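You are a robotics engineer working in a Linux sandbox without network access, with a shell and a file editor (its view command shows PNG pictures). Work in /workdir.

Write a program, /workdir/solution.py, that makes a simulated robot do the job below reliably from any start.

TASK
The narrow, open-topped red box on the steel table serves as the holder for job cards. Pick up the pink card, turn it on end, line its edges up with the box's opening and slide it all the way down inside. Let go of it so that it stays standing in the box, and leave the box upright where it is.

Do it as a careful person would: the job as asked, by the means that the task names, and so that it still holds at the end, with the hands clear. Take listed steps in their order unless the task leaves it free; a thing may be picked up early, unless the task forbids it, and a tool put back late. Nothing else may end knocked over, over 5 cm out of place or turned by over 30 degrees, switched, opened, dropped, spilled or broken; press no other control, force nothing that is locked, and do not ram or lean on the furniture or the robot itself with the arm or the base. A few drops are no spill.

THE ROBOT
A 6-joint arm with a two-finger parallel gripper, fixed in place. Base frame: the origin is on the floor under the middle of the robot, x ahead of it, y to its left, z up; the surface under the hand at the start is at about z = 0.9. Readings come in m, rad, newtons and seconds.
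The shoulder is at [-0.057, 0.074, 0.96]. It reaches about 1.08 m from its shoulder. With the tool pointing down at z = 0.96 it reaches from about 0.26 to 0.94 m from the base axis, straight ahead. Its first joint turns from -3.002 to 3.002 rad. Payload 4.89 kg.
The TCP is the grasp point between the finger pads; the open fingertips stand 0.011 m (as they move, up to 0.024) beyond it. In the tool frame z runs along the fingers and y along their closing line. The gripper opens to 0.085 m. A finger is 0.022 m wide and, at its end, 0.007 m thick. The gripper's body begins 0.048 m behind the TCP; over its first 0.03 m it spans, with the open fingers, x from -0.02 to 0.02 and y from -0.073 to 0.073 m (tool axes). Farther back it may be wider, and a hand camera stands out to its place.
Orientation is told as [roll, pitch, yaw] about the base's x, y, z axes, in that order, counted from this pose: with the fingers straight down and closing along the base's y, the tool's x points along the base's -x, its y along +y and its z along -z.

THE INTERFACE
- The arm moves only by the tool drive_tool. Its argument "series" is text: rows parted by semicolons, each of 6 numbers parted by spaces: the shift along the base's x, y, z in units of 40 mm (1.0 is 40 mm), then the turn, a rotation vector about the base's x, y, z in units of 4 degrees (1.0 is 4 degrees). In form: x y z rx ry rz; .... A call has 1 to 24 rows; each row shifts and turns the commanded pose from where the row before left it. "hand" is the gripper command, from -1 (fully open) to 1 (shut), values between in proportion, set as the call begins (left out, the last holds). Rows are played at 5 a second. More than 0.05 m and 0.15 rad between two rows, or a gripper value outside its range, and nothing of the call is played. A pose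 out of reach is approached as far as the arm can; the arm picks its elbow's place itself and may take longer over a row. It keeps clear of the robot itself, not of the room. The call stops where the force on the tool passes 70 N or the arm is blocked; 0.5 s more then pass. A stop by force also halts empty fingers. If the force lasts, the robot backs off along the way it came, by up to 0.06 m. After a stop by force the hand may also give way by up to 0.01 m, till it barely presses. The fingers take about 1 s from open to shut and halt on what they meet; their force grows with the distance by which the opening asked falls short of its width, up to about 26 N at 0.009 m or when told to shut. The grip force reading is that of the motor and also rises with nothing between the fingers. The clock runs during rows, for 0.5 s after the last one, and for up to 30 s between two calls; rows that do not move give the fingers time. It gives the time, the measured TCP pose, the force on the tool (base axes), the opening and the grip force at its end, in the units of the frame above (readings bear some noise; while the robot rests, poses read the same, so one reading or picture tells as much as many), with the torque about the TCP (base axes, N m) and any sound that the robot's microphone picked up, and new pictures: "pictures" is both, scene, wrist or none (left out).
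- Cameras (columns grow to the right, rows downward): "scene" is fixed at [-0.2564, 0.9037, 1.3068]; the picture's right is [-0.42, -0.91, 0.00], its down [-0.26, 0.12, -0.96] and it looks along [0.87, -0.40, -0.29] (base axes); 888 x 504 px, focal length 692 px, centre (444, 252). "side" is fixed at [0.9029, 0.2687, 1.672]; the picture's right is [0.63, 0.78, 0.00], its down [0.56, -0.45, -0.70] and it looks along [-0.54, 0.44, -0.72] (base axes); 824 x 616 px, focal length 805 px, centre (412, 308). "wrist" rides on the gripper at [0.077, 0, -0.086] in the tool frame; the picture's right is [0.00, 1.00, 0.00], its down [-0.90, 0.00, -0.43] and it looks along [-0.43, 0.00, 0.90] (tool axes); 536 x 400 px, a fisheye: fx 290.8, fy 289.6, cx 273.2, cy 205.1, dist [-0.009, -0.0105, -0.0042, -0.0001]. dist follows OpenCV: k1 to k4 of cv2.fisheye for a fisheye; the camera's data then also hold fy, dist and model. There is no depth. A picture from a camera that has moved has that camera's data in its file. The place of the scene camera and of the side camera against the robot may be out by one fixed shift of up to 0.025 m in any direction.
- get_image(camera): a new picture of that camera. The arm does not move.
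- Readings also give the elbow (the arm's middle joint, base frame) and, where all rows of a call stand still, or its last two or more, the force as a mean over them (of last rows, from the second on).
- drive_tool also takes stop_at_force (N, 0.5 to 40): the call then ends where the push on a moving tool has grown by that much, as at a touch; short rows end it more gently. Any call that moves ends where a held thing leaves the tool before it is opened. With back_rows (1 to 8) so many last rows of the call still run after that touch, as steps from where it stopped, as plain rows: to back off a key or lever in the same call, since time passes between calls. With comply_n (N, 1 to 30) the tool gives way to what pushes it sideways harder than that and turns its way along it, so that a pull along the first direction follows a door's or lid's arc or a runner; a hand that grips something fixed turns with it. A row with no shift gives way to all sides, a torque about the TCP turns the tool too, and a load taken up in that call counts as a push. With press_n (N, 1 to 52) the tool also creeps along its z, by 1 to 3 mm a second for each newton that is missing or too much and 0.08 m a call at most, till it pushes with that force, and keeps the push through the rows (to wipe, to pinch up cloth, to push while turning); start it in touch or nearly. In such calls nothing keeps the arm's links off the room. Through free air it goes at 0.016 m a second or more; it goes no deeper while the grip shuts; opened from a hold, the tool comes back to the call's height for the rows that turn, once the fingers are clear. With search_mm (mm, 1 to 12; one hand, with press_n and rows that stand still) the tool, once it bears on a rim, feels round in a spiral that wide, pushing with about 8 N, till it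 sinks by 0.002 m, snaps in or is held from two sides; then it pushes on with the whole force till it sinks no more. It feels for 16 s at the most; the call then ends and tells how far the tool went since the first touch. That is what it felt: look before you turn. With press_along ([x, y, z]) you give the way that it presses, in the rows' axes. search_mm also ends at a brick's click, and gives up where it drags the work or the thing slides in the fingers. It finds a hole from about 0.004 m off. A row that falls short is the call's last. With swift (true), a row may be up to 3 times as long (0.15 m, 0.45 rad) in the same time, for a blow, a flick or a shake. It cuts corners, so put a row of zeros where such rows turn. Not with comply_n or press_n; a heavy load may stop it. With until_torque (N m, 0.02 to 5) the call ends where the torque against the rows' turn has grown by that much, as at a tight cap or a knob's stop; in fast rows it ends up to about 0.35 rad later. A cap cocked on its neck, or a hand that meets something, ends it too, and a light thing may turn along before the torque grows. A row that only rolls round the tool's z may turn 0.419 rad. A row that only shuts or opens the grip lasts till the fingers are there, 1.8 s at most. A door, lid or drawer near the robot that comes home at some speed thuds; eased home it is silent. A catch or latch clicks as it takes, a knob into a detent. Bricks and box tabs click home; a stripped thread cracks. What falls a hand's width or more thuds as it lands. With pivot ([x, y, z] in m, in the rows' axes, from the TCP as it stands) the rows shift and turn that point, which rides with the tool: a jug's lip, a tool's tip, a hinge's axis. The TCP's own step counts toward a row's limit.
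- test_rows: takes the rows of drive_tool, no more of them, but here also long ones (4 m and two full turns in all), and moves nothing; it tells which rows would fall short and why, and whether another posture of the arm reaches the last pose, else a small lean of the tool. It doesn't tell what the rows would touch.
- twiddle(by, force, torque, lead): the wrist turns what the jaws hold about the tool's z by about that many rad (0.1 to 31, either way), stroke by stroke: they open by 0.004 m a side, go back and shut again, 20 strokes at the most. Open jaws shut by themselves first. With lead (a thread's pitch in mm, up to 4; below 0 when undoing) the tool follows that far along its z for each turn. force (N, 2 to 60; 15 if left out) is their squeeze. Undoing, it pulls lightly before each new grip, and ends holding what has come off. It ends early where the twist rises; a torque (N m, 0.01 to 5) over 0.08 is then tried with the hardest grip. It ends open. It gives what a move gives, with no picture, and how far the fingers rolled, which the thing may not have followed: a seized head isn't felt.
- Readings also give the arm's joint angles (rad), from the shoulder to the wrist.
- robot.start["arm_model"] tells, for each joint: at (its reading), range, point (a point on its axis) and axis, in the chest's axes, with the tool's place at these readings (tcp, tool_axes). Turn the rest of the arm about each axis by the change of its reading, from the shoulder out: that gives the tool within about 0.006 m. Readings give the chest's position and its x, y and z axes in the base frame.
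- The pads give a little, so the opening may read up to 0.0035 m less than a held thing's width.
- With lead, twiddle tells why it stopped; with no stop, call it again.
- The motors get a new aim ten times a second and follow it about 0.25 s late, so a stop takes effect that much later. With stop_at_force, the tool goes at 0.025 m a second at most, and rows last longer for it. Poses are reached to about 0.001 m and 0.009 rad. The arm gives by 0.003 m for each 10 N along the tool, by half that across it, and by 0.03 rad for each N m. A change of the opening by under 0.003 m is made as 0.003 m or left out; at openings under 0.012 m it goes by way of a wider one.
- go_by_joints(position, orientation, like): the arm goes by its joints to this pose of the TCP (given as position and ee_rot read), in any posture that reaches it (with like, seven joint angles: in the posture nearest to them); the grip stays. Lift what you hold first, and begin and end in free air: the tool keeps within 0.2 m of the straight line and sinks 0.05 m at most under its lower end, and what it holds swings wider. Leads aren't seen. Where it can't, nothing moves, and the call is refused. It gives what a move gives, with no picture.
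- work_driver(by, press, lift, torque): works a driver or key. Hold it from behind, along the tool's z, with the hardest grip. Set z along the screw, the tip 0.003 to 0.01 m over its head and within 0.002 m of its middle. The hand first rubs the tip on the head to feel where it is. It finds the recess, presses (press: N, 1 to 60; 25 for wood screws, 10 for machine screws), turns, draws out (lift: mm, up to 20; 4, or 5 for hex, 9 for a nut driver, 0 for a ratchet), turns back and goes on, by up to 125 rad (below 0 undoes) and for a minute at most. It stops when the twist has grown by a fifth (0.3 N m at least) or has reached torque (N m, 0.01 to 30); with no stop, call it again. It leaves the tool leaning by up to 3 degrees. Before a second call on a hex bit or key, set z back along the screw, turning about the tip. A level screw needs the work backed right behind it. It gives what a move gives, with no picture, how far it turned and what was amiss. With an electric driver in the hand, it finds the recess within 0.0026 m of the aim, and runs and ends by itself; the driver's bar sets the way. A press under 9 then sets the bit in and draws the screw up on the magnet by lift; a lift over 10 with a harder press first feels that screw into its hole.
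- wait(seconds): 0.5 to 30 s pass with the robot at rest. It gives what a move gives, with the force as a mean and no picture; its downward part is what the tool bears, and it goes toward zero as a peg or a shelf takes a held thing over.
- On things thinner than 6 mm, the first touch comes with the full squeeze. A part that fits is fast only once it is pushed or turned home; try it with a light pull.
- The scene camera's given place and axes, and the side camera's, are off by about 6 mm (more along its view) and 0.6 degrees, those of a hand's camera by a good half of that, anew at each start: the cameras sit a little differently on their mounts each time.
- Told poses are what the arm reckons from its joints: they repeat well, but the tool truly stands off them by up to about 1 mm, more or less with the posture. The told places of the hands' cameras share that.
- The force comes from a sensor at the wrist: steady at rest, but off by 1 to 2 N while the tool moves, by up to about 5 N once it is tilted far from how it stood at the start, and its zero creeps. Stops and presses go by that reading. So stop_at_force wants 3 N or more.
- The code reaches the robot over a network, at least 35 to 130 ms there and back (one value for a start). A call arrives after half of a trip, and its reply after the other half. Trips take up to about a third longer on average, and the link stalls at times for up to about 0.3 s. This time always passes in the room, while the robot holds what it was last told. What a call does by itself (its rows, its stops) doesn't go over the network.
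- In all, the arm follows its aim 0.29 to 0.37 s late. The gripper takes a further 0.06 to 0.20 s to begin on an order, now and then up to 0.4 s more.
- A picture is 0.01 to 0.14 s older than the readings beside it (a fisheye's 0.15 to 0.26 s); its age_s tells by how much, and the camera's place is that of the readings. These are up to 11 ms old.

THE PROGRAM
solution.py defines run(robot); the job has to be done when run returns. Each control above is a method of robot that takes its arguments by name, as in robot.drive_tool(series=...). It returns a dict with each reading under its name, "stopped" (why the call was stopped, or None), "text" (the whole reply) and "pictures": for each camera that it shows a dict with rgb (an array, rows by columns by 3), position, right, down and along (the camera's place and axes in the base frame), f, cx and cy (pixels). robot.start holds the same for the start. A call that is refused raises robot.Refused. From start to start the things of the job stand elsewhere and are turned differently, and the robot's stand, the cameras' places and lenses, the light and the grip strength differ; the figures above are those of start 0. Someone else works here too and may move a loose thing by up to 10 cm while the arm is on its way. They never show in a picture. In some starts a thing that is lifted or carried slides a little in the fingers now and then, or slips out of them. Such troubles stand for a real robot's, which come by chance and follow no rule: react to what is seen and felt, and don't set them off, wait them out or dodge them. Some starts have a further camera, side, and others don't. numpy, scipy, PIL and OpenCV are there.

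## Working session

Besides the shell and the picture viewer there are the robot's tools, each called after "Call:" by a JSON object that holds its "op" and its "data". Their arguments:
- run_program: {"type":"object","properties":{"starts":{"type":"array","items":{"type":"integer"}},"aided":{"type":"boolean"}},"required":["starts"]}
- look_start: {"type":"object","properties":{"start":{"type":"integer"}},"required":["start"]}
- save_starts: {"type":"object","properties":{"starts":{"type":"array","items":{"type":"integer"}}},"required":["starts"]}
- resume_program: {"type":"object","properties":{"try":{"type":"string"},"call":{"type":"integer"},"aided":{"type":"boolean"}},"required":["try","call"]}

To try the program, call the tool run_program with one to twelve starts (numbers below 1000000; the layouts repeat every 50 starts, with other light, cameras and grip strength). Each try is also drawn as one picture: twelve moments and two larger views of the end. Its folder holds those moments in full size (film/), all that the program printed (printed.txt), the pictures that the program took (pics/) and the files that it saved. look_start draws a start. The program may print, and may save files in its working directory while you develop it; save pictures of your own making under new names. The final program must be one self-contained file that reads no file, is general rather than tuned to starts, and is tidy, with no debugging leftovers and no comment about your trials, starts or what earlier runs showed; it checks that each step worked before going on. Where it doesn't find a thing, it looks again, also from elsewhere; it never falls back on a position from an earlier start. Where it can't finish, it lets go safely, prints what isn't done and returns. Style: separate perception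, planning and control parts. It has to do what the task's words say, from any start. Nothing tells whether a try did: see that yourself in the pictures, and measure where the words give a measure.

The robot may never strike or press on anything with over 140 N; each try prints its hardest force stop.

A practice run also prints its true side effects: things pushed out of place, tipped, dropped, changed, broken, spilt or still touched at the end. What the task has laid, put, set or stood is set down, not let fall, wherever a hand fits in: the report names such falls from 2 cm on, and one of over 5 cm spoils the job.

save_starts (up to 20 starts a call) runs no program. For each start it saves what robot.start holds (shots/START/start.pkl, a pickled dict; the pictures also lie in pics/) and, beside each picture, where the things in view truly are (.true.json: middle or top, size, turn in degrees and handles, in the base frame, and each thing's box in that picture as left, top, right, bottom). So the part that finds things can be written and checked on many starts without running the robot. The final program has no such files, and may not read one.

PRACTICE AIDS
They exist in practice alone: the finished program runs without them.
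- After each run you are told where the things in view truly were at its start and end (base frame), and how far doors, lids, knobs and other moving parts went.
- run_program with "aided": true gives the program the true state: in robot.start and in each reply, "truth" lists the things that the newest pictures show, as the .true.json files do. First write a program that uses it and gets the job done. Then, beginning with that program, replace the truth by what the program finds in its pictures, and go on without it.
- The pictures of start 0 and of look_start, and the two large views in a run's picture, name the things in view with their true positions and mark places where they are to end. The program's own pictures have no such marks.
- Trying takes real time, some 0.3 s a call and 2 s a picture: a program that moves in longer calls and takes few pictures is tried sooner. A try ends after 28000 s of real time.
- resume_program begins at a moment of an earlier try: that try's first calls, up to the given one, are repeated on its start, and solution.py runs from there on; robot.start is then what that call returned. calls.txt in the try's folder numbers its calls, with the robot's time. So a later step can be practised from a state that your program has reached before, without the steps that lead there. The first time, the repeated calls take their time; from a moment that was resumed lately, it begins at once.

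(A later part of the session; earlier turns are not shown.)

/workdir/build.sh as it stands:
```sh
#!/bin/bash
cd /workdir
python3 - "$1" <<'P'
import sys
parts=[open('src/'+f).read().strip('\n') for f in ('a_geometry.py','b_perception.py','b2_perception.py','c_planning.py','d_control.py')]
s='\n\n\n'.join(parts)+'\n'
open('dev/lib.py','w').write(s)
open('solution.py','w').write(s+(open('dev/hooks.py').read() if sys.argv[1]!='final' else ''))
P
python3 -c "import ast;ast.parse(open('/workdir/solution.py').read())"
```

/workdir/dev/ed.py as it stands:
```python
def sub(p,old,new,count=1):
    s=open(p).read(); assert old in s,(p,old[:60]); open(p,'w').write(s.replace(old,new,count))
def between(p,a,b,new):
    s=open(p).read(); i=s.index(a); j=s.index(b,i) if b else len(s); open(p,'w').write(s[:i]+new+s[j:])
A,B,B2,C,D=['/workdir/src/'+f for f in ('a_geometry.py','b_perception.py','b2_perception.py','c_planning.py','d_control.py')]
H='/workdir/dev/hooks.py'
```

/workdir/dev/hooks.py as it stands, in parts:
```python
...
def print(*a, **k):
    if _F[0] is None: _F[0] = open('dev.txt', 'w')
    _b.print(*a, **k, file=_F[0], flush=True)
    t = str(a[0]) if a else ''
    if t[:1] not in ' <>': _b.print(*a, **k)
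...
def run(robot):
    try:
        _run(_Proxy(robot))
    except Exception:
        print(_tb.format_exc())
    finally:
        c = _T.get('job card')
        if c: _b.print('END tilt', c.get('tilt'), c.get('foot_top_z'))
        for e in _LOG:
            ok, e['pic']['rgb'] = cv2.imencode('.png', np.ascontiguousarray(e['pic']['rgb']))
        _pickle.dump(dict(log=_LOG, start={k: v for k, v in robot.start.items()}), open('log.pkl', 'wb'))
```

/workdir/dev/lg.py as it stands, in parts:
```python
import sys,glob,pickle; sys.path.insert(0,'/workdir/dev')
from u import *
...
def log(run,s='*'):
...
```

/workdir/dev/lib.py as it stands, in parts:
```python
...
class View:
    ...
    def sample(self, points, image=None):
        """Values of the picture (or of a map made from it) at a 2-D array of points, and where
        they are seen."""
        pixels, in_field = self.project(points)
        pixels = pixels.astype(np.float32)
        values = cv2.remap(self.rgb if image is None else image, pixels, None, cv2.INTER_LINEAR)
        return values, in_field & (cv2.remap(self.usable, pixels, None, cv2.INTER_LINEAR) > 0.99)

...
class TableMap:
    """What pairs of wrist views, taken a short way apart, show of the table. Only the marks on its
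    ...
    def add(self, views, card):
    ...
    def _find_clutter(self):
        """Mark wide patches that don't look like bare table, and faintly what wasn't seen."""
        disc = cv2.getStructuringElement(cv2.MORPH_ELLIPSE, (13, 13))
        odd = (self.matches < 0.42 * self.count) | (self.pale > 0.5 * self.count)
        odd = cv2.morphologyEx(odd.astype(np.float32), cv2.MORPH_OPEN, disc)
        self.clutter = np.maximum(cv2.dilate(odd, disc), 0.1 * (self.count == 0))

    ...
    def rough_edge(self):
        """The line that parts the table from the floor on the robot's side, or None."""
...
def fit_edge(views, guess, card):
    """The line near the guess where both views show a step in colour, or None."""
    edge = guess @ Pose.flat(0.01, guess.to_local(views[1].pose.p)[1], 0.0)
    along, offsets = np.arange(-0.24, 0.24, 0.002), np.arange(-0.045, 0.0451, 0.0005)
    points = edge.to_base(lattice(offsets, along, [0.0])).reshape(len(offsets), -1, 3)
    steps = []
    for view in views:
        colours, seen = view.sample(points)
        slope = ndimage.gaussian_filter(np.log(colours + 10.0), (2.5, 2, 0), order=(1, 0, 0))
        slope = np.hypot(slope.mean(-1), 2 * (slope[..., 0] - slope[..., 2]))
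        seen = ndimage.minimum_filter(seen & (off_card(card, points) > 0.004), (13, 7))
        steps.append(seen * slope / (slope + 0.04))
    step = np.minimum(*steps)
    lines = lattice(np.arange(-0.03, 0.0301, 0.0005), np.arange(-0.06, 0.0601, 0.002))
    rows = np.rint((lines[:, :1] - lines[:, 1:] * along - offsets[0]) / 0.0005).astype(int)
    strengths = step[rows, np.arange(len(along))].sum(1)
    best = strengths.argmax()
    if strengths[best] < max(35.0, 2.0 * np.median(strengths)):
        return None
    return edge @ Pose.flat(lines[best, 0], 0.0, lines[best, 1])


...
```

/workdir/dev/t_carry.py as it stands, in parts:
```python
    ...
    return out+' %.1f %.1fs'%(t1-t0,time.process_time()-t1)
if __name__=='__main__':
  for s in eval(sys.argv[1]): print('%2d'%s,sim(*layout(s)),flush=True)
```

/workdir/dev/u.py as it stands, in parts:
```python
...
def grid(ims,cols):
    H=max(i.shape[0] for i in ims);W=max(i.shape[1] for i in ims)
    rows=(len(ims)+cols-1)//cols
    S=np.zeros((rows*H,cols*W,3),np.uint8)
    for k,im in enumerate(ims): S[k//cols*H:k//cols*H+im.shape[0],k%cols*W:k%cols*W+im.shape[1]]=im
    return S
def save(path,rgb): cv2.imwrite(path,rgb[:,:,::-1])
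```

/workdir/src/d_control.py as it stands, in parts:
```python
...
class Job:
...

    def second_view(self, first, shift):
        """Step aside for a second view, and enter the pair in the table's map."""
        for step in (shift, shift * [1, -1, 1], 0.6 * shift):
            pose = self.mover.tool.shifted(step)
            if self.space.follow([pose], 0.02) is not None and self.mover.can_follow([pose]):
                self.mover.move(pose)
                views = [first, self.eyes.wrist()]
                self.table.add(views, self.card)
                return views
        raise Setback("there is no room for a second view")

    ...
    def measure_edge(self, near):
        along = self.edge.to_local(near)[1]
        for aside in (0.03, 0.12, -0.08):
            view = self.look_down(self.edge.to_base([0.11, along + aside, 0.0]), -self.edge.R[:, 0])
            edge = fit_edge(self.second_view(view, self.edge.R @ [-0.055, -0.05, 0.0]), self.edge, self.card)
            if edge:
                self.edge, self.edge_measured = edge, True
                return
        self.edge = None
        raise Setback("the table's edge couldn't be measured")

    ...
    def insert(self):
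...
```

Call:
{"op": "run_program", "data": {"starts": [50,52,53,54,56,57,58,59,61,62], "aided": true}}

```text
start 50: the program ran to its end; ended at 60 s after 48 calls; force stops 0; side effects: job card is still touched; picture: runs/017_start50/film.png
truly, at the start (base frame, m): job card middle [0.431, 0.558, 0.901], turned 107.0 degrees; tea box top [0.676, 0.827, 0.903], turned 62.0 degrees
truly, at the end (base frame, m): job card middle [0.431, 0.558, 0.901], turned 107.0 degrees; tea box top [0.676, 0.827, 0.903], turned 62.0 degrees; type plate middle [0.728, 0.38, 0.902], turned 0.0 degrees; tea box middle [0.676, 0.827, 0.939], turned 62.0 degrees
truly, parts that move: fixture test button slides from 0 (shut) to 5 (open) mm: -0 at the start, -0 to -0 on the way, -0 at the end; fixture power switch turns from 0 (shut) to 90 (open) degrees: 0 at the start, 0 to 0 on the way, 0 at the end
Traceback (most recent call last):
  File "solution.py", line 1565, in run
    _run(_Proxy(robot))
    ~~~~^^^^^^^^^^^^^^^
  File "solution.py", line 1468, in run
    job.attempt()
    ~~~~~~~~~~~^^
  File "solution.py", line 1538, in g
    return f(self, *a, **k)
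  File "solution.py", line 1451, in attempt
    self.bring_to_edge()
    ~~~~~~~~~~~~~~~~~~^^
  File "solution.py", line 1538, in g
    return f(self, *a, **k)
  File "solution.py", line 1388, in bring_to_edge
    self.slide(slide)
    ~~~~~~~~~~^^^^^^^
  File "solution.py", line 1538, in g
    return f(self, *a, **k)
  File "solution.py", line 1368, in slide
    follows = mover.press() and self.card_is_at(self.card)
              ~~~~~~~~~~~^^
  File "solution.py", line 1169, in press
    return not self._play(rows, press_n=PRESS_FORCE, press_along=[0, 0, -1])
               ~~~~~~~~~~^^^^^^^^^^^^^^^^^^^^^^^^^^^^^^^^^^^^^^^^^^^^^^^^^^^
  File "solution.py", line 1141, in _play
    reply = self.robot.drive_tool(series=self._series(rows[first:first + 24]), **options)
  File "solution.py", line 1512, in g
    o = {k: round(v, 2) for k, v in kw.items() if k != 'series'}
            ~~~~~^^^^^^
TypeError: type list doesn't define __round__ method

END tilt 0 [0.9, 0.902]

start 52: the program ran to its end; ended at 61 s after 48 calls; force stops 0; side effects: job card is still touched; picture: runs/017_start52/film.png
truly, at the start (base frame, m): job card middle [0.417, 0.57, 0.901], turned -99.0 degrees; tea box top [0.541, 0.905, 0.903], turned 20.0 degrees; type plate middle [0.53, 0.48, 0.902], turned 0.0 degrees; steel setting plate middle [0.448, 0.077, 0.909], turned -4.0 degrees; vernier caliper middle [0.534, 0.058, 0.92], turned 29.0 degrees; caliper slide middle [0.432, 0.011, 0.923], slid to 0.0 (shut 0.0, open 0.14)
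truly, at the end (base frame, m): job card middle [0.417, 0.57, 0.901], turned -99.0 degrees; tea box top [0.541, 0.905, 0.903], turned 20.0 degrees; type plate middle [0.53, 0.48, 0.902], turned 0.0 degrees; tea box middle [0.541, 0.905, 0.939], turned 20.0 degrees
truly, parts that move: caliper slide slides from 0 (shut) to 140 (open) mm: 0 at the start, 0 to 0 on the way, 0 at the end
Traceback (most recent call last):
  File "solution.py", line 1565, in run
    _run(_Proxy(robot))
    ~~~~^^^^^^^^^^^^^^^
  File "solution.py", line 1468, in run
    job.attempt()
    ~~~~~~~~~~~^^
  File "solution.py", line 1538, in g
    return f(self, *a, **k)
  File "solution.py", line 1451, in attempt
    self.bring_to_edge()
    ~~~~~~~~~~~~~~~~~~^^
  File "solution.py", line 1538, in g
    return f(self, *a, **k)
  File "solution.py", line 1388, in bring_to_edge
    self.slide(slide)
    ~~~~~~~~~~^^^^^^^
  File "solution.py", line 1538, in g
    return f(self, *a, **k)
  File "solution.py", line 1368, in slide
    follows = mover.press() and self.card_is_at(self.card)
              ~~~~~~~~~~~^^
  File "solution.py", line 1169, in press
    return not self._play(rows, press_n=PRESS_FORCE, press_along=[0, 0, -1])
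               ~~~~~~~~~~^^^^^^^^^^^^^^^^^^^^^^^^^^^^^^^^^^^^^^^^^^^^^^^^^^^
  File "solution.py", line 1141, in _play
    reply = self.robot.drive_tool(series=self._series(rows[first:first + 24]), **options)
  File "solution.py", line 1512, in g
    o = {k: round(v, 2) for k, v in kw.items() if k != 'series'}
            ~~~~~^^^^^^
TypeError: type list doesn't define __round__ method

END tilt 0 [0.9, 0.902]

start 53: the program ran to its end; ended at 55 s after 44 calls; force stops 0; side effects: job card is still touched; picture: runs/017_start53/film.png
truly, at the start (base frame, m): job card middle [0.283, 0.598, 0.901], turned 121.0 degrees; tea box top [0.71, 0.724, 0.903], turned -141.0 degrees; steel setting plate middle [0.517, 0.127, 0.909], turned -4.0 degrees; caliper slide middle [0.501, 0.061, 0.923], slid to 0.0 (shut 0.0, open 0.14)
truly, at the end (base frame, m): job card middle [0.283, 0.598, 0.901], turned 121.0 degrees; tea box top [0.71, 0.724, 0.903], turned -141.0 degrees; type plate middle [0.6, 0.529, 0.902], turned 0.0 degrees; tea box middle [0.71, 0.724, 0.939], turned -141.0 degrees
truly, parts that move: caliper slide slides from 0 (shut) to 140 (open) mm: 0 at the start, 0 to 0 on the way, 0 at the end; fixture power switch turns from 0 (shut) to 90 (open) degrees: 0 at the start, 0 to 0 on the way, 0 at the end; fixture test button slides from 0 (shut) to 5 (open) mm: -0 at the start, -0 to -0 on the way, -0 at the end; arbor press lever turns from 0 (shut) to 85 (open) degrees: -0 at the start, -0 to -0 on the way, -0 at the end
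Traceback (most recent call last):
  File "solution.py", line 1565, in run
    _run(_Proxy(robot))
    ~~~~^^^^^^^^^^^^^^^
  File "solution.py", line 1468, in run
    job.attempt()
    ~~~~~~~~~~~^^
  File "solution.py", line 1538, in g
    return f(self, *a, **k)
  File "solution.py", line 1451, in attempt
    self.bring_to_edge()
    ~~~~~~~~~~~~~~~~~~^^
  File "solution.py", line 1538, in g
    return f(self, *a, **k)
  File "solution.py", line 1388, in bring_to_edge
    self.slide(slide)
    ~~~~~~~~~~^^^^^^^
  File "solution.py", line 1538, in g
    return f(self, *a, **k)
  File "solution.py", line 1368, in slide
    follows = mover.press() and self.card_is_at(self.card)
              ~~~~~~~~~~~^^
  File "solution.py", line 1169, in press
    return not self._play(rows, press_n=PRESS_FORCE, press_along=[0, 0, -1])
               ~~~~~~~~~~^^^^^^^^^^^^^^^^^^^^^^^^^^^^^^^^^^^^^^^^^^^^^^^^^^^
  File "solution.py", line 1141, in _play
    reply = self.robot.drive_tool(series=self._series(rows[first:first + 24]), **options)
  File "solution.py", line 1512, in g
    o = {k: round(v, 2) for k, v in kw.items() if k != 'series'}
            ~~~~~^^^^^^
TypeError: type list doesn't define __round__ method

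END tilt 0 [0.9, 0.902]

start 54: the program ran to its end; ended at 59 s after 52 calls; force stops 0; side effects: job card is still touched; picture: runs/017_start54/film.png
truly, at the start (base frame, m): job card middle [0.479, 0.494, 0.901], turned -166.0 degrees; tea box top [0.706, 0.519, 0.903], turned -10.0 degrees; type plate middle [0.6, 0.394, 0.902], turned 0.0 degrees; tea box middle [0.706, 0.519, 0.939], turned -10.0 degrees; steel setting plate middle [0.517, -0.009, 0.909], turned -4.0 degrees; vernier caliper middle [0.603, -0.028, 0.92], turned 29.0 degrees
truly, at the end (base frame, m): job card middle [0.48, 0.495, 0.901], turned -166.0 degrees; tea box top [0.706, 0.519, 0.903], turned -10.0 degrees; type plate middle [0.6, 0.394, 0.902], turned 0.0 degrees; tea box middle [0.706, 0.519, 0.939], turned -10.0 degrees
truly, parts that move: fixture power switch turns from 0 (shut) to 90 (open) degrees: 0 at the start, 0 to 0 on the way, 0 at the end; arbor press lever turns from 0 (shut) to 85 (open) degrees: -0 at the start, -0 to -0 on the way, -0 at the end
Traceback (most recent call last):
  File "solution.py", line 1565, in run
    _run(_Proxy(robot))
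    ~~~~^^^^^^^^^^^^^^^
  File "solution.py", line 1468, in run
    job.attempt()
    ~~~~~~~~~~~^^
  File "solution.py", line 1538, in g
    return f(self, *a, **k)
  File "solution.py", line 1451, in attempt
    self.bring_to_edge()
    ~~~~~~~~~~~~~~~~~~^^
  File "solution.py", line 1538, in g
    return f(self, *a, **k)
  File "solution.py", line 1388, in bring_to_edge
    self.slide(slide)
    ~~~~~~~~~~^^^^^^^
  File "solution.py", line 1538, in g
    return f(self, *a, **k)
  File "solution.py", line 1368, in slide
    follows = mover.press() and self.card_is_at(self.card)
              ~~~~~~~~~~~^^
  File "solution.py", line 1169, in press
    return not self._play(rows, press_n=PRESS_FORCE, press_along=[0, 0, -1])
               ~~~~~~~~~~^^^^^^^^^^^^^^^^^^^^^^^^^^^^^^^^^^^^^^^^^^^^^^^^^^^
  File "solution.py", line 1141, in _play
    reply = self.robot.drive_tool(series=self._series(rows[first:first + 24]), **options)
  File "solution.py", line 1512, in g
    o = {k: round(v, 2) for k, v in kw.items() if k != 'series'}
            ~~~~~^^^^^^
TypeError: type list doesn't define __round__ method

END tilt 0 [0.9, 0.902]

start 56: the program ran to its end; ended at 132 s after 114 calls; force stops 0; side effects: none; picture: runs/017_start56/film.png
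truly, at the start (base frame, m): job card middle [0.669, 0.093, 0.901], turned 126.0 degrees; tea box top [0.58, 0.614, 0.903], turned -167.0 degrees
truly, at the end (base frame, m): job card middle [0.756, 0.121, 0.901], turned 127.0 degrees; tea box top [0.58, 0.614, 0.903], turned -167.0 degrees; type plate middle [0.7, 0.223, 0.902], turned 0.0 degrees; steel setting plate middle [0.617, -0.18, 0.909], turned -4.0 degrees; vernier caliper middle [0.703, -0.199, 0.92], turned 29.0 degrees; caliper slide middle [0.601, -0.246, 0.923], slid to 0.0 (shut 0.0, open 0.14)
truly, parts that move: caliper slide slides from 0 (shut) to 140 (open) mm: 0 at the start, 0 to 0 on the way, 0 at the end
Setback: the table's edge couldn't be measured.
Traceback (most recent call last):
  File "solution.py", line 1565, in run
    _run(_Proxy(robot))
    ~~~~^^^^^^^^^^^^^^^
  File "solution.py", line 1468, in run
    job.attempt()
    ~~~~~~~~~~~^^
  File "solution.py", line 1538, in g
    return f(self, *a, **k)
  File "solution.py", line 1451, in attempt
    self.bring_to_edge()
    ~~~~~~~~~~~~~~~~~~^^
  File "solution.py", line 1538, in g
    return f(self, *a, **k)
  File "solution.py", line 1388, in bring_to_edge
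    self.slide(slide)
    ~~~~~~~~~~^^^^^^^
  File "solution.py", line 1538, in g
    return f(self, *a, **k)
  File "solution.py", line 1368, in slide
    follows = mover.press() and self.card_is_at(self.card)
              ~~~~~~~~~~~^^
  File "solution.py", line 1169, in press
    return not self._play(rows, press_n=PRESS_FORCE, press_along=[0, 0, -1])
               ~~~~~~~~~~^^^^^^^^^^^^^^^^^^^^^^^^^^^^^^^^^^^^^^^^^^^^^^^^^^^
  File "solution.py", line 1141, in _play
    reply = self.robot.drive_tool(series=self._series(rows[first:first + 24]), **options)
  File "solution.py", line 1512, in g
    o = {k: round(v, 2) for k, v in kw.items() if k != 'series'}
            ~~~~~^^^^^^
TypeError: type list doesn't define __round__ method

END tilt 0 [0.9, 0.902]

start 57: the program ran to its end; ended at 67 s after 60 calls; force stops 0; side effects: job card is still touched; picture: runs/017_start57/film.png
truly, at the start (base frame, m): job card middle [0.593, 0.369, 0.901], turned 21.0 degrees; tea box top [0.745, 0.527, 0.903], turned -20.0 degrees; type plate middle [0.6, 0.272, 0.902], turned 0.0 degrees
truly, at the end (base frame, m): job card middle [0.593, 0.369, 0.901], turned 21.0 degrees; tea box top [0.745, 0.527, 0.903], turned -20.0 degrees; type plate middle [0.6, 0.272, 0.902], turned 0.0 degrees; tea box middle [0.745, 0.527, 0.939], turned -20.0 degrees
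truly, parts that move: arbor press lever turns from 0 (shut) to 85 (open) degrees: -0 at the start, -0 to -0 on the way, -0 at the end; fixture power switch turns from 0 (shut) to 90 (open) degrees: 0 at the start, 0 to 0 on the way, 0 at the end
Traceback (most recent call last):
  File "solution.py", line 1565, in run
    _run(_Proxy(robot))
    ~~~~^^^^^^^^^^^^^^^
  File "solution.py", line 1468, in run
    job.attempt()
    ~~~~~~~~~~~^^
  File "solution.py", line 1538, in g
    return f(self, *a, **k)
  File "solution.py", line 1451, in attempt
    self.bring_to_edge()
    ~~~~~~~~~~~~~~~~~~^^
  File "solution.py", line 1538, in g
    return f(self, *a, **k)
  File "solution.py", line 1388, in bring_to_edge
    self.slide(slide)
    ~~~~~~~~~~^^^^^^^
  File "solution.py", line 1538, in g
    return f(self, *a, **k)
  File "solution.py", line 1368, in slide
    follows = mover.press() and self.card_is_at(self.card)
              ~~~~~~~~~~~^^
  File "solution.py", line 1169, in press
    return not self._play(rows, press_n=PRESS_FORCE, press_along=[0, 0, -1])
               ~~~~~~~~~~^^^^^^^^^^^^^^^^^^^^^^^^^^^^^^^^^^^^^^^^^^^^^^^^^^^
  File "solution.py", line 1141, in _play
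    reply = self.robot.drive_tool(series=self._series(rows[first:first + 24]), **options)
  File "solution.py", line 1512, in g
    o = {k: round(v, 2) for k, v in kw.items() if k != 'series'}
            ~~~~~^^^^^^
TypeError: type list doesn't define __round__ method

END tilt 0 [0.9, 0.902]

start 58: the program ran to its end; ended at 58 s after 44 calls; force stops 0; side effects: job card is still touched; picture: runs/017_start58/film.png
truly, at the start (base frame, m): job card middle [0.342, 0.367, 0.901], turned 120.0 degrees; tea box top [0.619, 0.521, 0.903], turned -165.0 degrees; steel setting plate middle [0.567, -0.068, 0.909], turned -4.0 degrees; vernier caliper middle [0.653, -0.087, 0.92], turned 29.0 degrees; caliper slide middle [0.551, -0.134, 0.923], slid to 0.0 (shut 0.0, open 0.14); type plate middle [0.65, 0.335, 0.902], turned 0.0 degrees
truly, at the end (base frame, m): job card middle [0.342, 0.367, 0.901], turned 120.0 degrees; tea box top [0.619, 0.521, 0.903], turned -165.0 degrees; type plate middle [0.65, 0.335, 0.902], turned 0.0 degrees; tea box middle [0.619, 0.521, 0.939], turned -165.0 degrees
truly, parts that move: caliper slide slides from 0 (shut) to 140 (open) mm: 0 at the start, 0 to 0 on the way, 0 at the end
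Traceback (most recent call last):
  File "solution.py", line 1565, in run
    _run(_Proxy(robot))
    ~~~~^^^^^^^^^^^^^^^
  File "solution.py", line 1468, in run
    job.attempt()
    ~~~~~~~~~~~^^
  File "solution.py", line 1538, in g
    return f(self, *a, **k)
  File "solution.py", line 1451, in attempt
    self.bring_to_edge()
    ~~~~~~~~~~~~~~~~~~^^
  File "solution.py", line 1538, in g
    return f(self, *a, **k)
  File "solution.py", line 1388, in bring_to_edge
    self.slide(slide)
    ~~~~~~~~~~^^^^^^^
  File "solution.py", line 1538, in g
    return f(self, *a, **k)
  File "solution.py", line 1368, in slide
    follows = mover.press() and self.card_is_at(self.card)
              ~~~~~~~~~~~^^
  File "solution.py", line 1169, in press
    return not self._play(rows, press_n=PRESS_FORCE, press_along=[0, 0, -1])
               ~~~~~~~~~~^^^^^^^^^^^^^^^^^^^^^^^^^^^^^^^^^^^^^^^^^^^^^^^^^^^
  File "solution.py", line 1141, in _play
    reply = self.robot.drive_tool(series=self._series(rows[first:first + 24]), **options)
  File "solution.py", line 1512, in g
    o = {k: round(v, 2) for k, v in kw.items() if k != 'series'}
            ~~~~~^^^^^^
TypeError: type list doesn't define __round__ method

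END tilt 0 [0.9, 0.902]

start 59: the program ran to its end; ended at 53 s after 44 calls; force stops 0; side effects: job card is still touched; picture: runs/017_start59/film.png
truly, at the start (base frame, m): job card middle [0.393, 0.548, 0.901], turned -17.0 degrees; tea box top [0.405, 0.78, 0.903], turned 95.0 degrees
truly, at the end (base frame, m): job card middle [0.393, 0.548, 0.901], turned -17.0 degrees; tea box top [0.405, 0.78, 0.903], turned 95.0 degrees; tea box middle [0.405, 0.78, 0.939], turned 95.0 degrees; type plate middle [0.65, 0.519, 0.902], turned 0.0 degrees
Traceback (most recent call last):
  File "solution.py", line 1565, in run
    _run(_Proxy(robot))
    ~~~~^^^^^^^^^^^^^^^
  File "solution.py", line 1468, in run
    job.attempt()
    ~~~~~~~~~~~^^
  File "solution.py", line 1538, in g
    return f(self, *a, **k)
  File "solution.py", line 1451, in attempt
    self.bring_to_edge()
    ~~~~~~~~~~~~~~~~~~^^
  File "solution.py", line 1538, in g
    return f(self, *a, **k)
  File "solution.py", line 1388, in bring_to_edge
    self.slide(slide)
    ~~~~~~~~~~^^^^^^^
  File "solution.py", line 1538, in g
    return f(self, *a, **k)
  File "solution.py", line 1368, in slide
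    follows = mover.press() and self.card_is_at(self.card)
              ~~~~~~~~~~~^^
  File "solution.py", line 1169, in press
    return not self._play(rows, press_n=PRESS_FORCE, press_along=[0, 0, -1])
               ~~~~~~~~~~^^^^^^^^^^^^^^^^^^^^^^^^^^^^^^^^^^^^^^^^^^^^^^^^^^^
  File "solution.py", line 1141, in _play
    reply = self.robot.drive_tool(series=self._series(rows[first:first + 24]), **options)
  File "solution.py", line 1512, in g
    o = {k: round(v, 2) for k, v in kw.items() if k != 'series'}
            ~~~~~^^^^^^
TypeError: type list doesn't define __round__ method

END tilt 0 [0.9, 0.902]

start 61: the program ran to its end; ended at 55 s after 44 calls; force stops 0; side effects: job card is still touched; picture: runs/017_start61/film.png
truly, at the start (base frame, m): job card middle [0.345, 0.382, 0.901], turned -167.0 degrees; tea box top [0.41, 0.554, 0.903], turned 39.0 degrees; steel setting plate middle [0.517, -0.012, 0.909], turned -4.0 degrees; vernier caliper middle [0.603, -0.031, 0.92], turned 29.0 degrees; caliper slide middle [0.501, -0.078, 0.923], slid to 0.0 (shut 0.0, open 0.14); type plate middle [0.6, 0.39, 0.902], turned 0.0 degrees; tea box middle [0.41, 0.554, 0.939], turned 39.0 degrees
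truly, at the end (base frame, m): job card middle [0.345, 0.382, 0.901], turned -167.0 degrees; tea box middle [0.41, 0.554, 0.939], turned 39.0 degrees; type plate middle [0.6, 0.39, 0.902], turned 0.0 degrees; steel setting plate middle [0.517, -0.012, 0.909], turned -4.0 degrees
truly, parts that move: caliper slide slides from 0 (shut) to 140 (open) mm: 0 at the start, 0 to 0 on the way, 0 at the end
Traceback (most recent call last):
  File "solution.py", line 1565, in run
    _run(_Proxy(robot))
    ~~~~^^^^^^^^^^^^^^^
  File "solution.py", line 1468, in run
    job.attempt()
    ~~~~~~~~~~~^^
  File "solution.py", line 1538, in g
    return f(self, *a, **k)
  File "solution.py", line 1451, in attempt
    self.bring_to_edge()
    ~~~~~~~~~~~~~~~~~~^^
  File "solution.py", line 1538, in g
    return f(self, *a, **k)
  File "solution.py", line 1388, in bring_to_edge
    self.slide(slide)
    ~~~~~~~~~~^^^^^^^
  File "solution.py", line 1538, in g
    return f(self, *a, **k)
  File "solution.py", line 1368, in slide
    follows = mover.press() and self.card_is_at(self.card)
              ~~~~~~~~~~~^^
  File "solution.py", line 1169, in press
    return not self._play(rows, press_n=PRESS_FORCE, press_along=[0, 0, -1])
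               ~~~~~~~~~~^^^^^^^^^^^^^^^^^^^^^^^^^^^^^^^^^^^^^^^^^^^^^^^^^^^
  File "solution.py", line 1141, in _play
    reply = self.robot.drive_tool(series=self._series(rows[first:first + 24]), **options)
  File "solution.py", line 1512, in g
    o = {k: round(v, 2) for k, v in kw.items() if k != 'series'}
            ~~~~~^^^^^^
TypeError: type list doesn't define __round__ method

END tilt 0 [0.9, 0.902]

start 62: the program ran to its end; ended at 54 s after 42 calls; force stops 0; side effects: job card is still touched; picture: runs/017_start62/film.png
truly, at the start (base frame, m): job card middle [0.422, 0.256, 0.901], turned -12.0 degrees; tea box top [0.569, 0.711, 0.903], turned 51.0 degrees; steel setting plate middle [0.596, 0.027, 0.909], turned -4.0 degrees; vernier caliper middle [0.682, 0.008, 0.92], turned 29.0 degrees; caliper slide middle [0.58, -0.039, 0.923], slid to 0.0 (shut 0.0, open 0.14); type plate middle [0.679, 0.43, 0.902], turned 0.0 degrees
truly, at the end (base frame, m): job card middle [0.422, 0.256, 0.901], turned -12.0 degrees; tea box top [0.569, 0.711, 0.903], turned 51.0 degrees; steel setting plate middle [0.596, 0.027, 0.909], turned -4.0 degrees; type plate middle [0.679, 0.43, 0.902], turned 0.0 degrees; vernier caliper middle [0.682, 0.008, 0.92], turned 29.0 degrees; caliper slide middle [0.58, -0.039, 0.923], slid to 0.0 (shut 0.0, open 0.14)
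truly, parts that move: caliper slide slides from 0 (shut) to 140 (open) mm: 0 at the start, 0 to 0 on the way, 0 at the end
Traceback (most recent call last):
  File "solution.py", line 1565, in run
    _run(_Proxy(robot))
    ~~~~^^^^^^^^^^^^^^^
  File "solution.py", line 1468, in run
    job.attempt()
    ~~~~~~~~~~~^^
  File "solution.py", line 1538, in g
    return f(self, *a, **k)
  File "solution.py", line 1451, in attempt
    self.bring_to_edge()
    ~~~~~~~~~~~~~~~~~~^^
  File "solution.py", line 1538, in g
    return f(self, *a, **k)
  File "solution.py", line 1388, in bring_to_edge
    self.slide(slide)
    ~~~~~~~~~~^^^^^^^
  File "solution.py", line 1538, in g
    return f(self, *a, **k)
  File "solution.py", line 1368, in slide
    follows = mover.press() and self.card_is_at(self.card)
              ~~~~~~~~~~~^^
  File "solution.py", line 1169, in press
    return not self._play(rows, press_n=PRESS_FORCE, press_along=[0, 0, -1])
               ~~~~~~~~~~^^^^^^^^^^^^^^^^^^^^^^^^^^^^^^^^^^^^^^^^^^^^^^^^^^^
  File "solution.py", line 1141, in _play
    reply = self.robot.drive_tool(series=self._series(rows[first:first + 24]), **options)
  File "solution.py", line 1512, in g
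    o = {k: round(v, 2) for k, v in kw.items() if k != 'series'}
            ~~~~~^^^^^^
TypeError: type list doesn't define __round__ method

END tilt 0 [0.9, 0.902]
```

```bash
cd /workdir && sed -i "s/o = {k: round(v, 2) for k, v in kw.items() if k != 'series'}/o = {k: round(v, 2) for k, v in kw.items() if k not in ('series', 'press_along')}/; s/print(_tb.format_exc())/print('CRASH ' + _tb.format_exc()[-500:])/" dev/hooks.py && ./build.sh dev && grep -v "picture\|^  File\|^    [a-z~]" runs/017_start56/dev.txt | cut -c1-200 | head -120
```

```text
      TRUE job card [0.669 0.093 0.901] yaw 126.0 tilt 0 [0.9, 0.902] 
      TRUE tea box [0.58  0.614 0.903] yaw -167.0 tilt None None 
> attempt
>> spot_things
<< spot_things cpu 3.2 | card err -21.6 1.7 mm -0.7 deg | box err -20.3 -5.1 mm 0.8 deg | edge -  | werr [0. 0.]
>> survey
    #6 t10.6 rows24  [0.587, 0.1151, 1.0692] F [0.2, -1.0, -0.2] w 0.0851 0.1  
    #7 t11.5 rows1  [0.587, 0.1151, 1.0692] F [0.1, -1.0, -0.2] w 0.0851 0.0  
    #11 t14.6 rows4  [0.5418, 0.0556, 1.0696] F [0.3, -1.1, -0.3] w 0.0851 0.0  
    #15 t20.1 rows14  [0.7057, 0.0297, 1.067] F [-1.2, -1.4, -0.7] w 0.0851 0.1  
    #21 t24.6 rows4  [0.6356, 0.0845, 1.0664] F [-1.1, -1.6, -0.6] w 0.0851 0.0  
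    #25 t27.8 rows4  [0.5651, 0.0296, 1.0664] F [-0.7, -1.3, -0.4] w 0.0851 0.1  
    #29 t30.9 rows4  [0.4956, 0.0846, 1.0664] F [-1.0, -1.5, -0.2] w 0.0851 0.0  
<< survey cpu 1.7 | card err 0.4 0.6 mm -0.7 deg | box err -20.3 -5.1 mm 0.8 deg | edge 0.3700 10.00 depth 0.3055 | werr [-3.1552 -2.1544]
>> measure_box
    #33 t35.8 rows12  [0.5476, 0.4597, 1.1193] F [-0.7, -2.6, -0.8] w 0.0851 0.1  
<< measure_box cpu 0.8 | card err 0.4 0.6 mm -0.7 deg | box err 1.6 -1.2 mm 0.2 deg | edge 0.3700 10.00 depth 0.3055 | werr [-3.1552 -2.1544]
>> bring_to_edge
>>> measure_edge
    #37 t44.0 rows15  [0.5155, 0.0199, 1.0699] F [-0.6, 1.6, -1.0] w 0.0851 0.0  
    #41 t47.0 rows4  [0.4704, -0.0393, 1.07] F [-0.1, 2.2, -0.5] w 0.0851 0.0  
    #45 t50.6 rows5  [0.5004, 0.1091, 1.0692] F [-0.3, 1.8, -1.2] w 0.0851 0.1  
    #49 t53.6 rows4  [0.4553, 0.0497, 1.0697] F [-0.1, 1.6, -1.1] w 0.0851 0.1  
    #53 t57.3 rows6  [0.5347, -0.0886, 1.0698] F [-0.3, 1.9, -0.6] w 0.0851 0.0  
    #57 t60.3 rows4  [0.489, -0.147, 1.0691] F [-0.2, 2.0, -0.6] w 0.0851 0.1  
<<< measure_edge cpu 1.2 | card err 0.4 0.6 mm -0.7 deg | box err 1.6 -1.2 mm 0.2 deg | edge -  | werr [-3.1552 -2.1544]
<< bring_to_edge cpu 3.3 | card err 0.4 0.6 mm -0.7 deg | box err 1.6 -1.2 mm 0.2 deg | edge -  | werr [-3.1552 -2.1544]
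< attempt cpu 9.0 | card err 0.4 0.6 mm -0.7 deg | box err 1.6 -1.2 mm 0.2 deg | edge -  | werr [-3.1552 -2.1544]
Setback: the table's edge couldn't be measured.
> recover
    #60 t64.4 rows6 {'hand': -0.13} [0.4891, -0.1469, 1.0691] F [-0.2, 1.9, -0.5] w 0.0483 0.1  
< recover cpu 0.0 | card - | box err 1.6 -1.2 mm 0.2 deg | edge -  | werr [-3.1552 -2.1544]
> attempt
>> spot_things
<< spot_things cpu 2.8 | card err -21.6 1.7 mm -0.7 deg | box err 1.6 -1.2 mm 0.2 deg | edge -  | werr [-3.1552 -2.1544]
>> survey
    #66 t74.3 rows23  [0.586, 0.131, 1.0698] F [0.7, -0.4, -0.1] w 0.0483 0.1  
    #70 t77.5 rows4  [0.5409, 0.1908, 1.0699] F [0.8, -0.6, -0.5] w 0.0483 0.0  
    #74 t83.7 rows17  [0.7127, 0.0932, 1.0679] F [0.6, 1.7, -0.8] w 0.0483 0.0  
    #80 t88.1 rows4  [0.6426, 0.1485, 1.0682] F [0.6, 1.5, -0.6] w 0.0483 0.1  
    #84 t91.3 rows4  [0.5729, 0.0935, 1.0679] F [1.2, 1.7, -1.0] w 0.0483 0.0  
    #88 t94.4 rows4  [0.5029, 0.1489, 1.0678] F [1.3, 1.0, -0.6] w 0.0483 0.1  
    #92 t97.6 rows4  [0.4323, 0.0937, 1.0677] F [1.0, 1.5, -0.4] w 0.0483 0.0  
<< survey cpu 1.9 | card err 0.2 -0.7 mm -0.7 deg | box err 1.6 -1.2 mm 0.2 deg | edge 0.3600 6.00 depth 0.3152 | werr [-0.7738 -2.1489]
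>> measure_box
    #96 t103.1 rows15  [0.4843, 0.5588, 1.1464] F [-0.6, -2.3, -0.2] w 0.0483 0.1  
<< measure_box cpu 0.7 | card err 0.2 -0.7 mm -0.7 deg | box err 1.3 -1.5 mm 0.2 deg | edge 0.3600 6.00 depth 0.3152 | werr [-0.7738 -2.1489]
>> bring_to_edge
>>> measure_edge
    #100 t112.4 rows21  [0.4732, 0.3003, 1.0693] F [-0.6, 1.5, -0.5] w 0.0483 0.1  
    #104 t115.3 rows4  [0.4236, 0.2449, 1.0698] F [-0.3, 1.5, -0.8] w 0.0483 0.1  
<<< measure_edge cpu 0.4 | card err 0.2 -0.7 mm -0.7 deg | box err 1.3 -1.5 mm 0.2 deg | edge 0.3448 2.56 depth 0.3278 | werr [-0.7738 -2.1489]
>>> slide
    #107 t120.7 rows6 {'hand': -0.13} [0.4237, 0.2449, 1.0697] F [-0.4, 1.5, -1.0] w 0.0483 0.1  
    #109 t123.7 rows10  [0.6805, 0.0755, 0.9828] F [-0.1, 0.2, -0.2] w 0.0483 0.0  
>>>> card_is_at
<<<< card_is_at cpu 0.0 | card err 1.0 1.0 mm -0.8 deg | box err 1.3 -1.5 mm 0.2 deg | edge 0.3448 2.56 depth 0.3287 | werr [-0.7738 -2.1489]
    #112 t126.2 rows2  [0.6822, 0.0783, 0.9536] F [-0.1, 0.2, 0.0] w 0.0483 0.0  
    #113 t129.5 rows13 {'stop_at_force': 4.0} [0.6807, 0.0781, 0.9214] F [-0.3, -0.3, 0.9] w 0.0483 0.1 stopped in row 13: the force on the tool changed by as much as was asked; the commanded pose now
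      TRUE job card [0.756 0.121 0.901] yaw 127.0 tilt 0 [0.9, 0.902] 
<<< slide cpu 0.1 | card err -86.0 -27.0 mm -1.8 deg | box err 1.3 -1.5 mm 0.2 deg | edge 0.3448 2.56 depth 0.3287 | werr [-0.7738 -2.1489]
<< bring_to_edge cpu 4.6 | card err -86.0 -27.0 mm -1.8 deg | box err 1.3 -1.5 mm 0.2 deg | edge 0.3448 2.56 depth 0.3287 | werr [-0.7738 -2.1489]
< attempt cpu 10.0 | card err -86.0 -27.0 mm -1.8 deg | box err 1.3 -1.5 mm 0.2 deg | edge 0.3448 2.56 depth 0.3287 | werr [-0.7738 -2.1489]
Traceback (most recent call last):
TypeError: type list doesn't define __round__ method
```

```bash
cd /workdir && cat dev/u.py | head -40; cat > dev/t_edge.py <<'E'
import sys; sys.path.insert(0,'/workdir/dev')
from lg import *
def replay(run,s,show=False):
    L,st=log(run,s); W=[e for e in L if e['cam']=='wrist']
    sv=[e for e in W if 'survey' in e['step']]
    tm=None; out=[]; prev=None; ims=[]
    for e in W:
        if 'survey' in e['step'] and (prev is None or 'survey' not in prev['step']): tm=TableMap(e['job']['card'].p)
        if 'second_view' in e['step']:
            tm.add([prev['view'],e['view']],e['job']['card']); r=tm.rough_edge()
            out.append((e['step'][-2],None if r is None else (round(r.p@r.R[:,0],3),round(np.degrees(r.yaw),1))))
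            if show:
                m=(np.clip(tm.matches/np.maximum(tm.count,1),0,1)*255).astype(np.uint8); im=cv2.cvtColor(m,cv2.COLOR_GRAY2RGB); im[tm.count==0]=(0,0,80)
                ims.append(im[::-1].copy())
        prev=e
    return out,ims
if __name__=='__main__':
    for s in eval(sys.argv[2]):
        out,ims=replay(sys.argv[1],s,len(sys.argv)>3); print(s,out)
        if ims: cv2.imwrite('/tmp/m.png',np.vstack([np.hstack([ims[i] for i in r]) for r in eval(sys.argv[3])])[...,::-1])
E
python dev/t_edge.py 17 "[56]" "[[2,3],[4,6]]"
```

```text
import numpy as np, cv2, json, pickle, glob
np.set_printoptions(precision=4,suppress=True,linewidth=160)
def load(png):
    d=json.load(open(png[:-4]+'.json')); d={k:(np.array(v) if isinstance(v,list) else v) for k,v in d.items()}
    d['rgb']=cv2.imread(png)[:,:,::-1].copy(); return d
def project(p,X):
    R=np.array([p['right'],p['down'],p['along']]); c=(np.asarray(X)-p['position'])@R.T
    if 'dist' in p:
        r=np.hypot(c[...,0],c[...,1])+1e-12; t=np.arctan2(r,c[...,2]); k=p['dist']
        td=t*(1+k[0]*t**2+k[1]*t**4+k[2]*t**6+k[3]*t**8); td=np.where(t>1.3,9,td)
        return np.stack([p['cx']+p['f']*td*c[...,0]/r,p['cy']+p['fy']*td*c[...,1]/r],-1)
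    z=np.where(c[...,2]>0.01,c[...,2],1e-6)
    return np.stack([p['cx']+p['f']*c[...,0]/z,p['cy']+p['f']*c[...,1]/z],-1)
def ortho(p,o,ex,ey,nx,ny):
    i,j=np.meshgrid(np.arange(nx)-(nx-1)/2,np.arange(ny)-(ny-1)/2)
    X=np.asarray(o)+i[...,None]*np.asarray(ex)+j[...,None]*np.asarray(ey)
    uv=project(p,X).astype(np.float32)
    return cv2.remap(p['rgb'],uv[...,0],uv[...,1],cv2.INTER_LINEAR)
def truth(s):
    T={}
    for f in glob.glob(f'/workdir/shots/{s}/pics/*.true.json'):
        for t in json.load(open(f))['things']: T[t['name']]=t
    return T
def start(s): return pickle.load(open(f'/workdir/shots/{s}/start.pkl','rb'))
def grid(ims,cols):
    H=max(i.shape[0] for i in ims);W=max(i.shape[1] for i in ims)
    rows=(len(ims)+cols-1)//cols
    S=np.zeros((rows*H,cols*W,3),np.uint8)
    for k,im in enumerate(ims): S[k//cols*H:k//cols*H+im.shape[0],k%cols*W:k%cols*W+im.shape[1]]=im
    return S
def save(path,rgb): cv2.imwrite(path,rgb[:,:,::-1])
56 [('survey', None), ('survey', None), ('survey', None), ('survey', (np.float64(0.37), np.float64(10.0))), ('measure_edge', (np.float64(0.345), np.float64(0.0))), ('measure_edge', (np.float64(0.345), np.float64(0.0))), ('measure_edge', (np.float64(0.345), np.float64(0.0))), ('survey', None), ('survey', None), ('survey', None), ('survey', None), ('survey', (np.float64(0.36), np.float64(6.0))), ('measure_edge', (np.float64(0.345), np.float64(2.0)))]
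```

View /tmp/m.png

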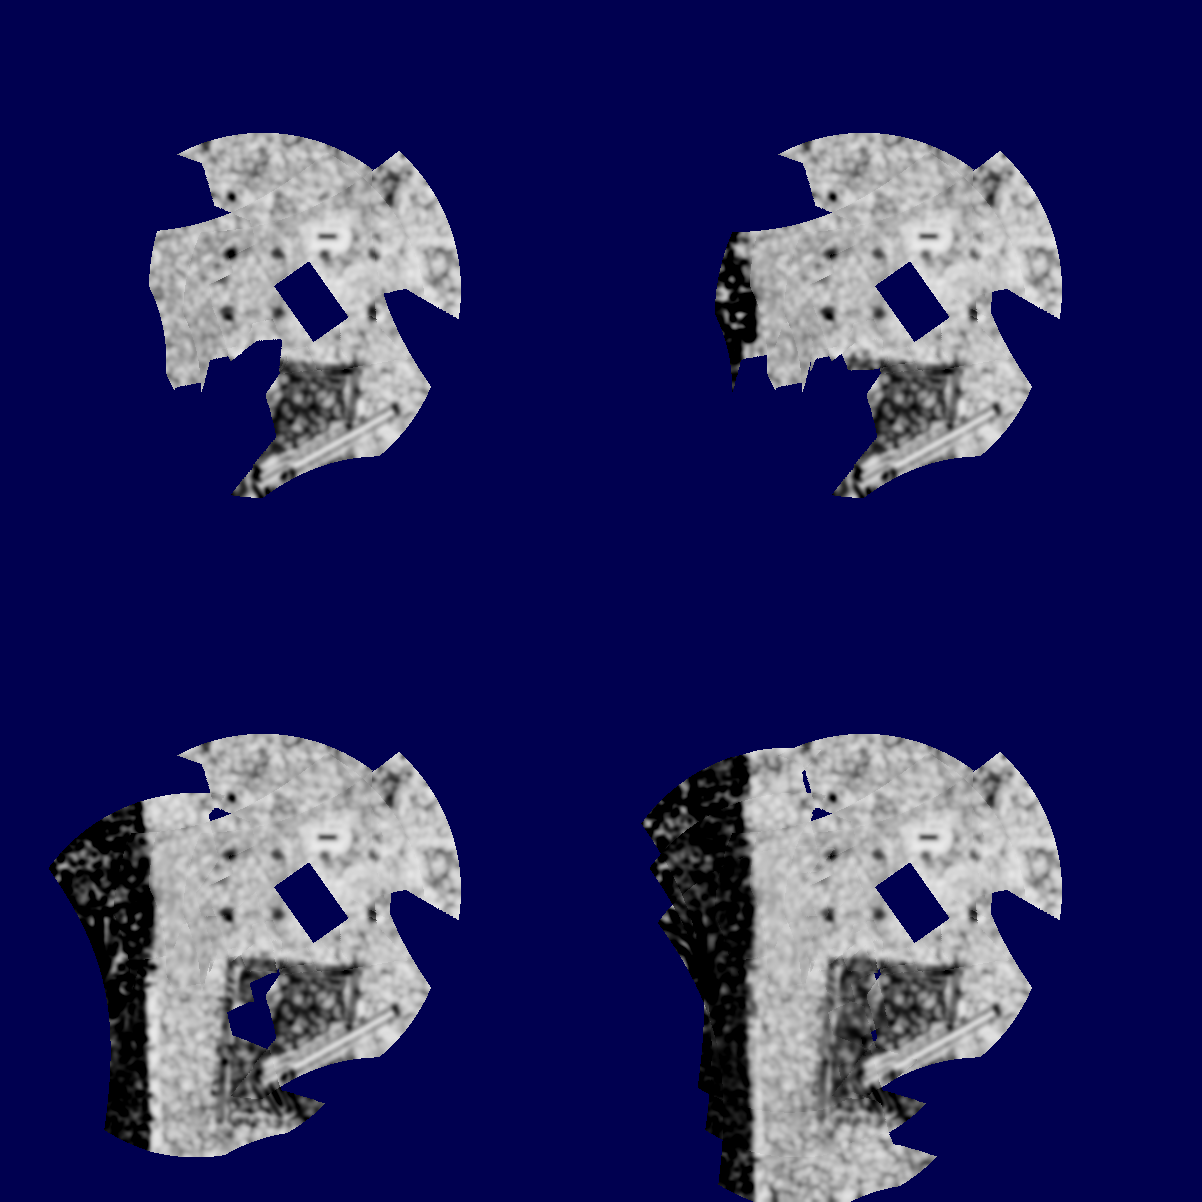

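```bash
cd /workdir && cat > /tmp/e1.py <<'E'
import sys; sys.path.insert(0,'/workdir/dev')
from ed import *
sub(D,'''            edge = fit_edge(self.second_view(view, self.edge.R @ [-0.055, -0.05, 0.0]), self.edge, self.card)
''','''            views = self.second_view(view, self.edge.R @ [-0.055, -0.05, 0.0])
            self.edge = self.table.rough_edge() or self.edge
            edge = fit_edge(views, self.edge, self.card)
''')
sub(B2,'np.arange(-0.24, 0.24, 0.002), np.arange(-0.045, 0.0451, 0.0005)','np.arange(-0.24, 0.24, 0.002), np.arange(-0.055, 0.0551, 0.0005)')
sub(B2,'np.arange(-0.06, 0.0601, 0.002))','np.arange(-0.1, 0.1001, 0.002))')
sub(B2,'''        odd = (self.matches < 0.42 * self.count) | (self.pale > 0.5 * self.count)
''','''        usual = np.percentile(self.matches[self.count > 0] / self.count[self.count > 0], 75)
        matches, count = (cv2.GaussianBlur(values, (0, 0), 3) for values in (self.matches, self.count))
        odd = (matches < 0.7 * usual * count) | (self.pale > 0.5 * self.count)
''')
E
python /tmp/e1.py && ./build.sh dev && cat > dev/t_clut.py <<'E'
import sys; sys.path.insert(0,'/workdir/dev')
from lg import *
ims=[]
for s in eval(sys.argv[2]):
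    L,st=log(sys.argv[1],s); W=[e for e in L if e['cam']=='wrist']; tm=None; prev=None; pic=None
    for e in W:
        if 'survey' in e['step'] and (prev is None or 'survey' not in prev['step']): tm=TableMap(e['job']['card'].p); pic=np.zeros((601,601,3))
        if 'second_view' in e['step']:
            tm.add([prev['view'],e['view']],e['job']['card'])
            c,seen=e['view'].sample(tm.points); seen&=tm.count>0; pic[seen]=c[seen]
            if 'measure_edge' in e['step']:
                r=tm.rough_edge(); f=fit_edge([prev['view'],e['view']],r,e['job']['card']); print(s,[None if x is None else '%.4f %.1f'%(x.p@x.R[:,0],np.degrees(x.yaw)) for x in (r,f)])
        prev=e
    pic=np.clip(pic*1.5,0,255); pic[...,2]=np.where(tm.clutter>0.5,220,pic[...,2])
    ims.append(cv2.resize(pic[::-1].astype(np.uint8),(400,400),interpolation=cv2.INTER_AREA))
save('/tmp/m.png',grid(ims,4))
E
python dev/t_clut.py 17 "[50,52,53,54,56,57,58,59,61,62]"
```

```text
50 ['0.2700 4.0', '0.2582 2.9']
52 ['0.2500 2.0', '0.2617 2.9']
53 ['0.2900 5.0', '0.2615 3.1']
54 ['0.2550 2.0', '0.2594 2.8']
56 ['0.3450 0.0', '0.3450 2.4']
56 ['0.3450 0.0', '0.3448 2.4']
56 ['0.3450 0.0', '0.3451 2.5']
56 ['0.3450 2.0', '0.3439 2.3']
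57 ['0.2550 2.0', '0.2557 2.3']
58 ['0.3050 2.0', '0.3102 2.6']
59 ['0.3000 2.0', '0.3065 2.5']
61 ['0.2700 4.0', '0.2577 2.6']
62 ['0.2650 4.0', '0.2575 2.6']
```

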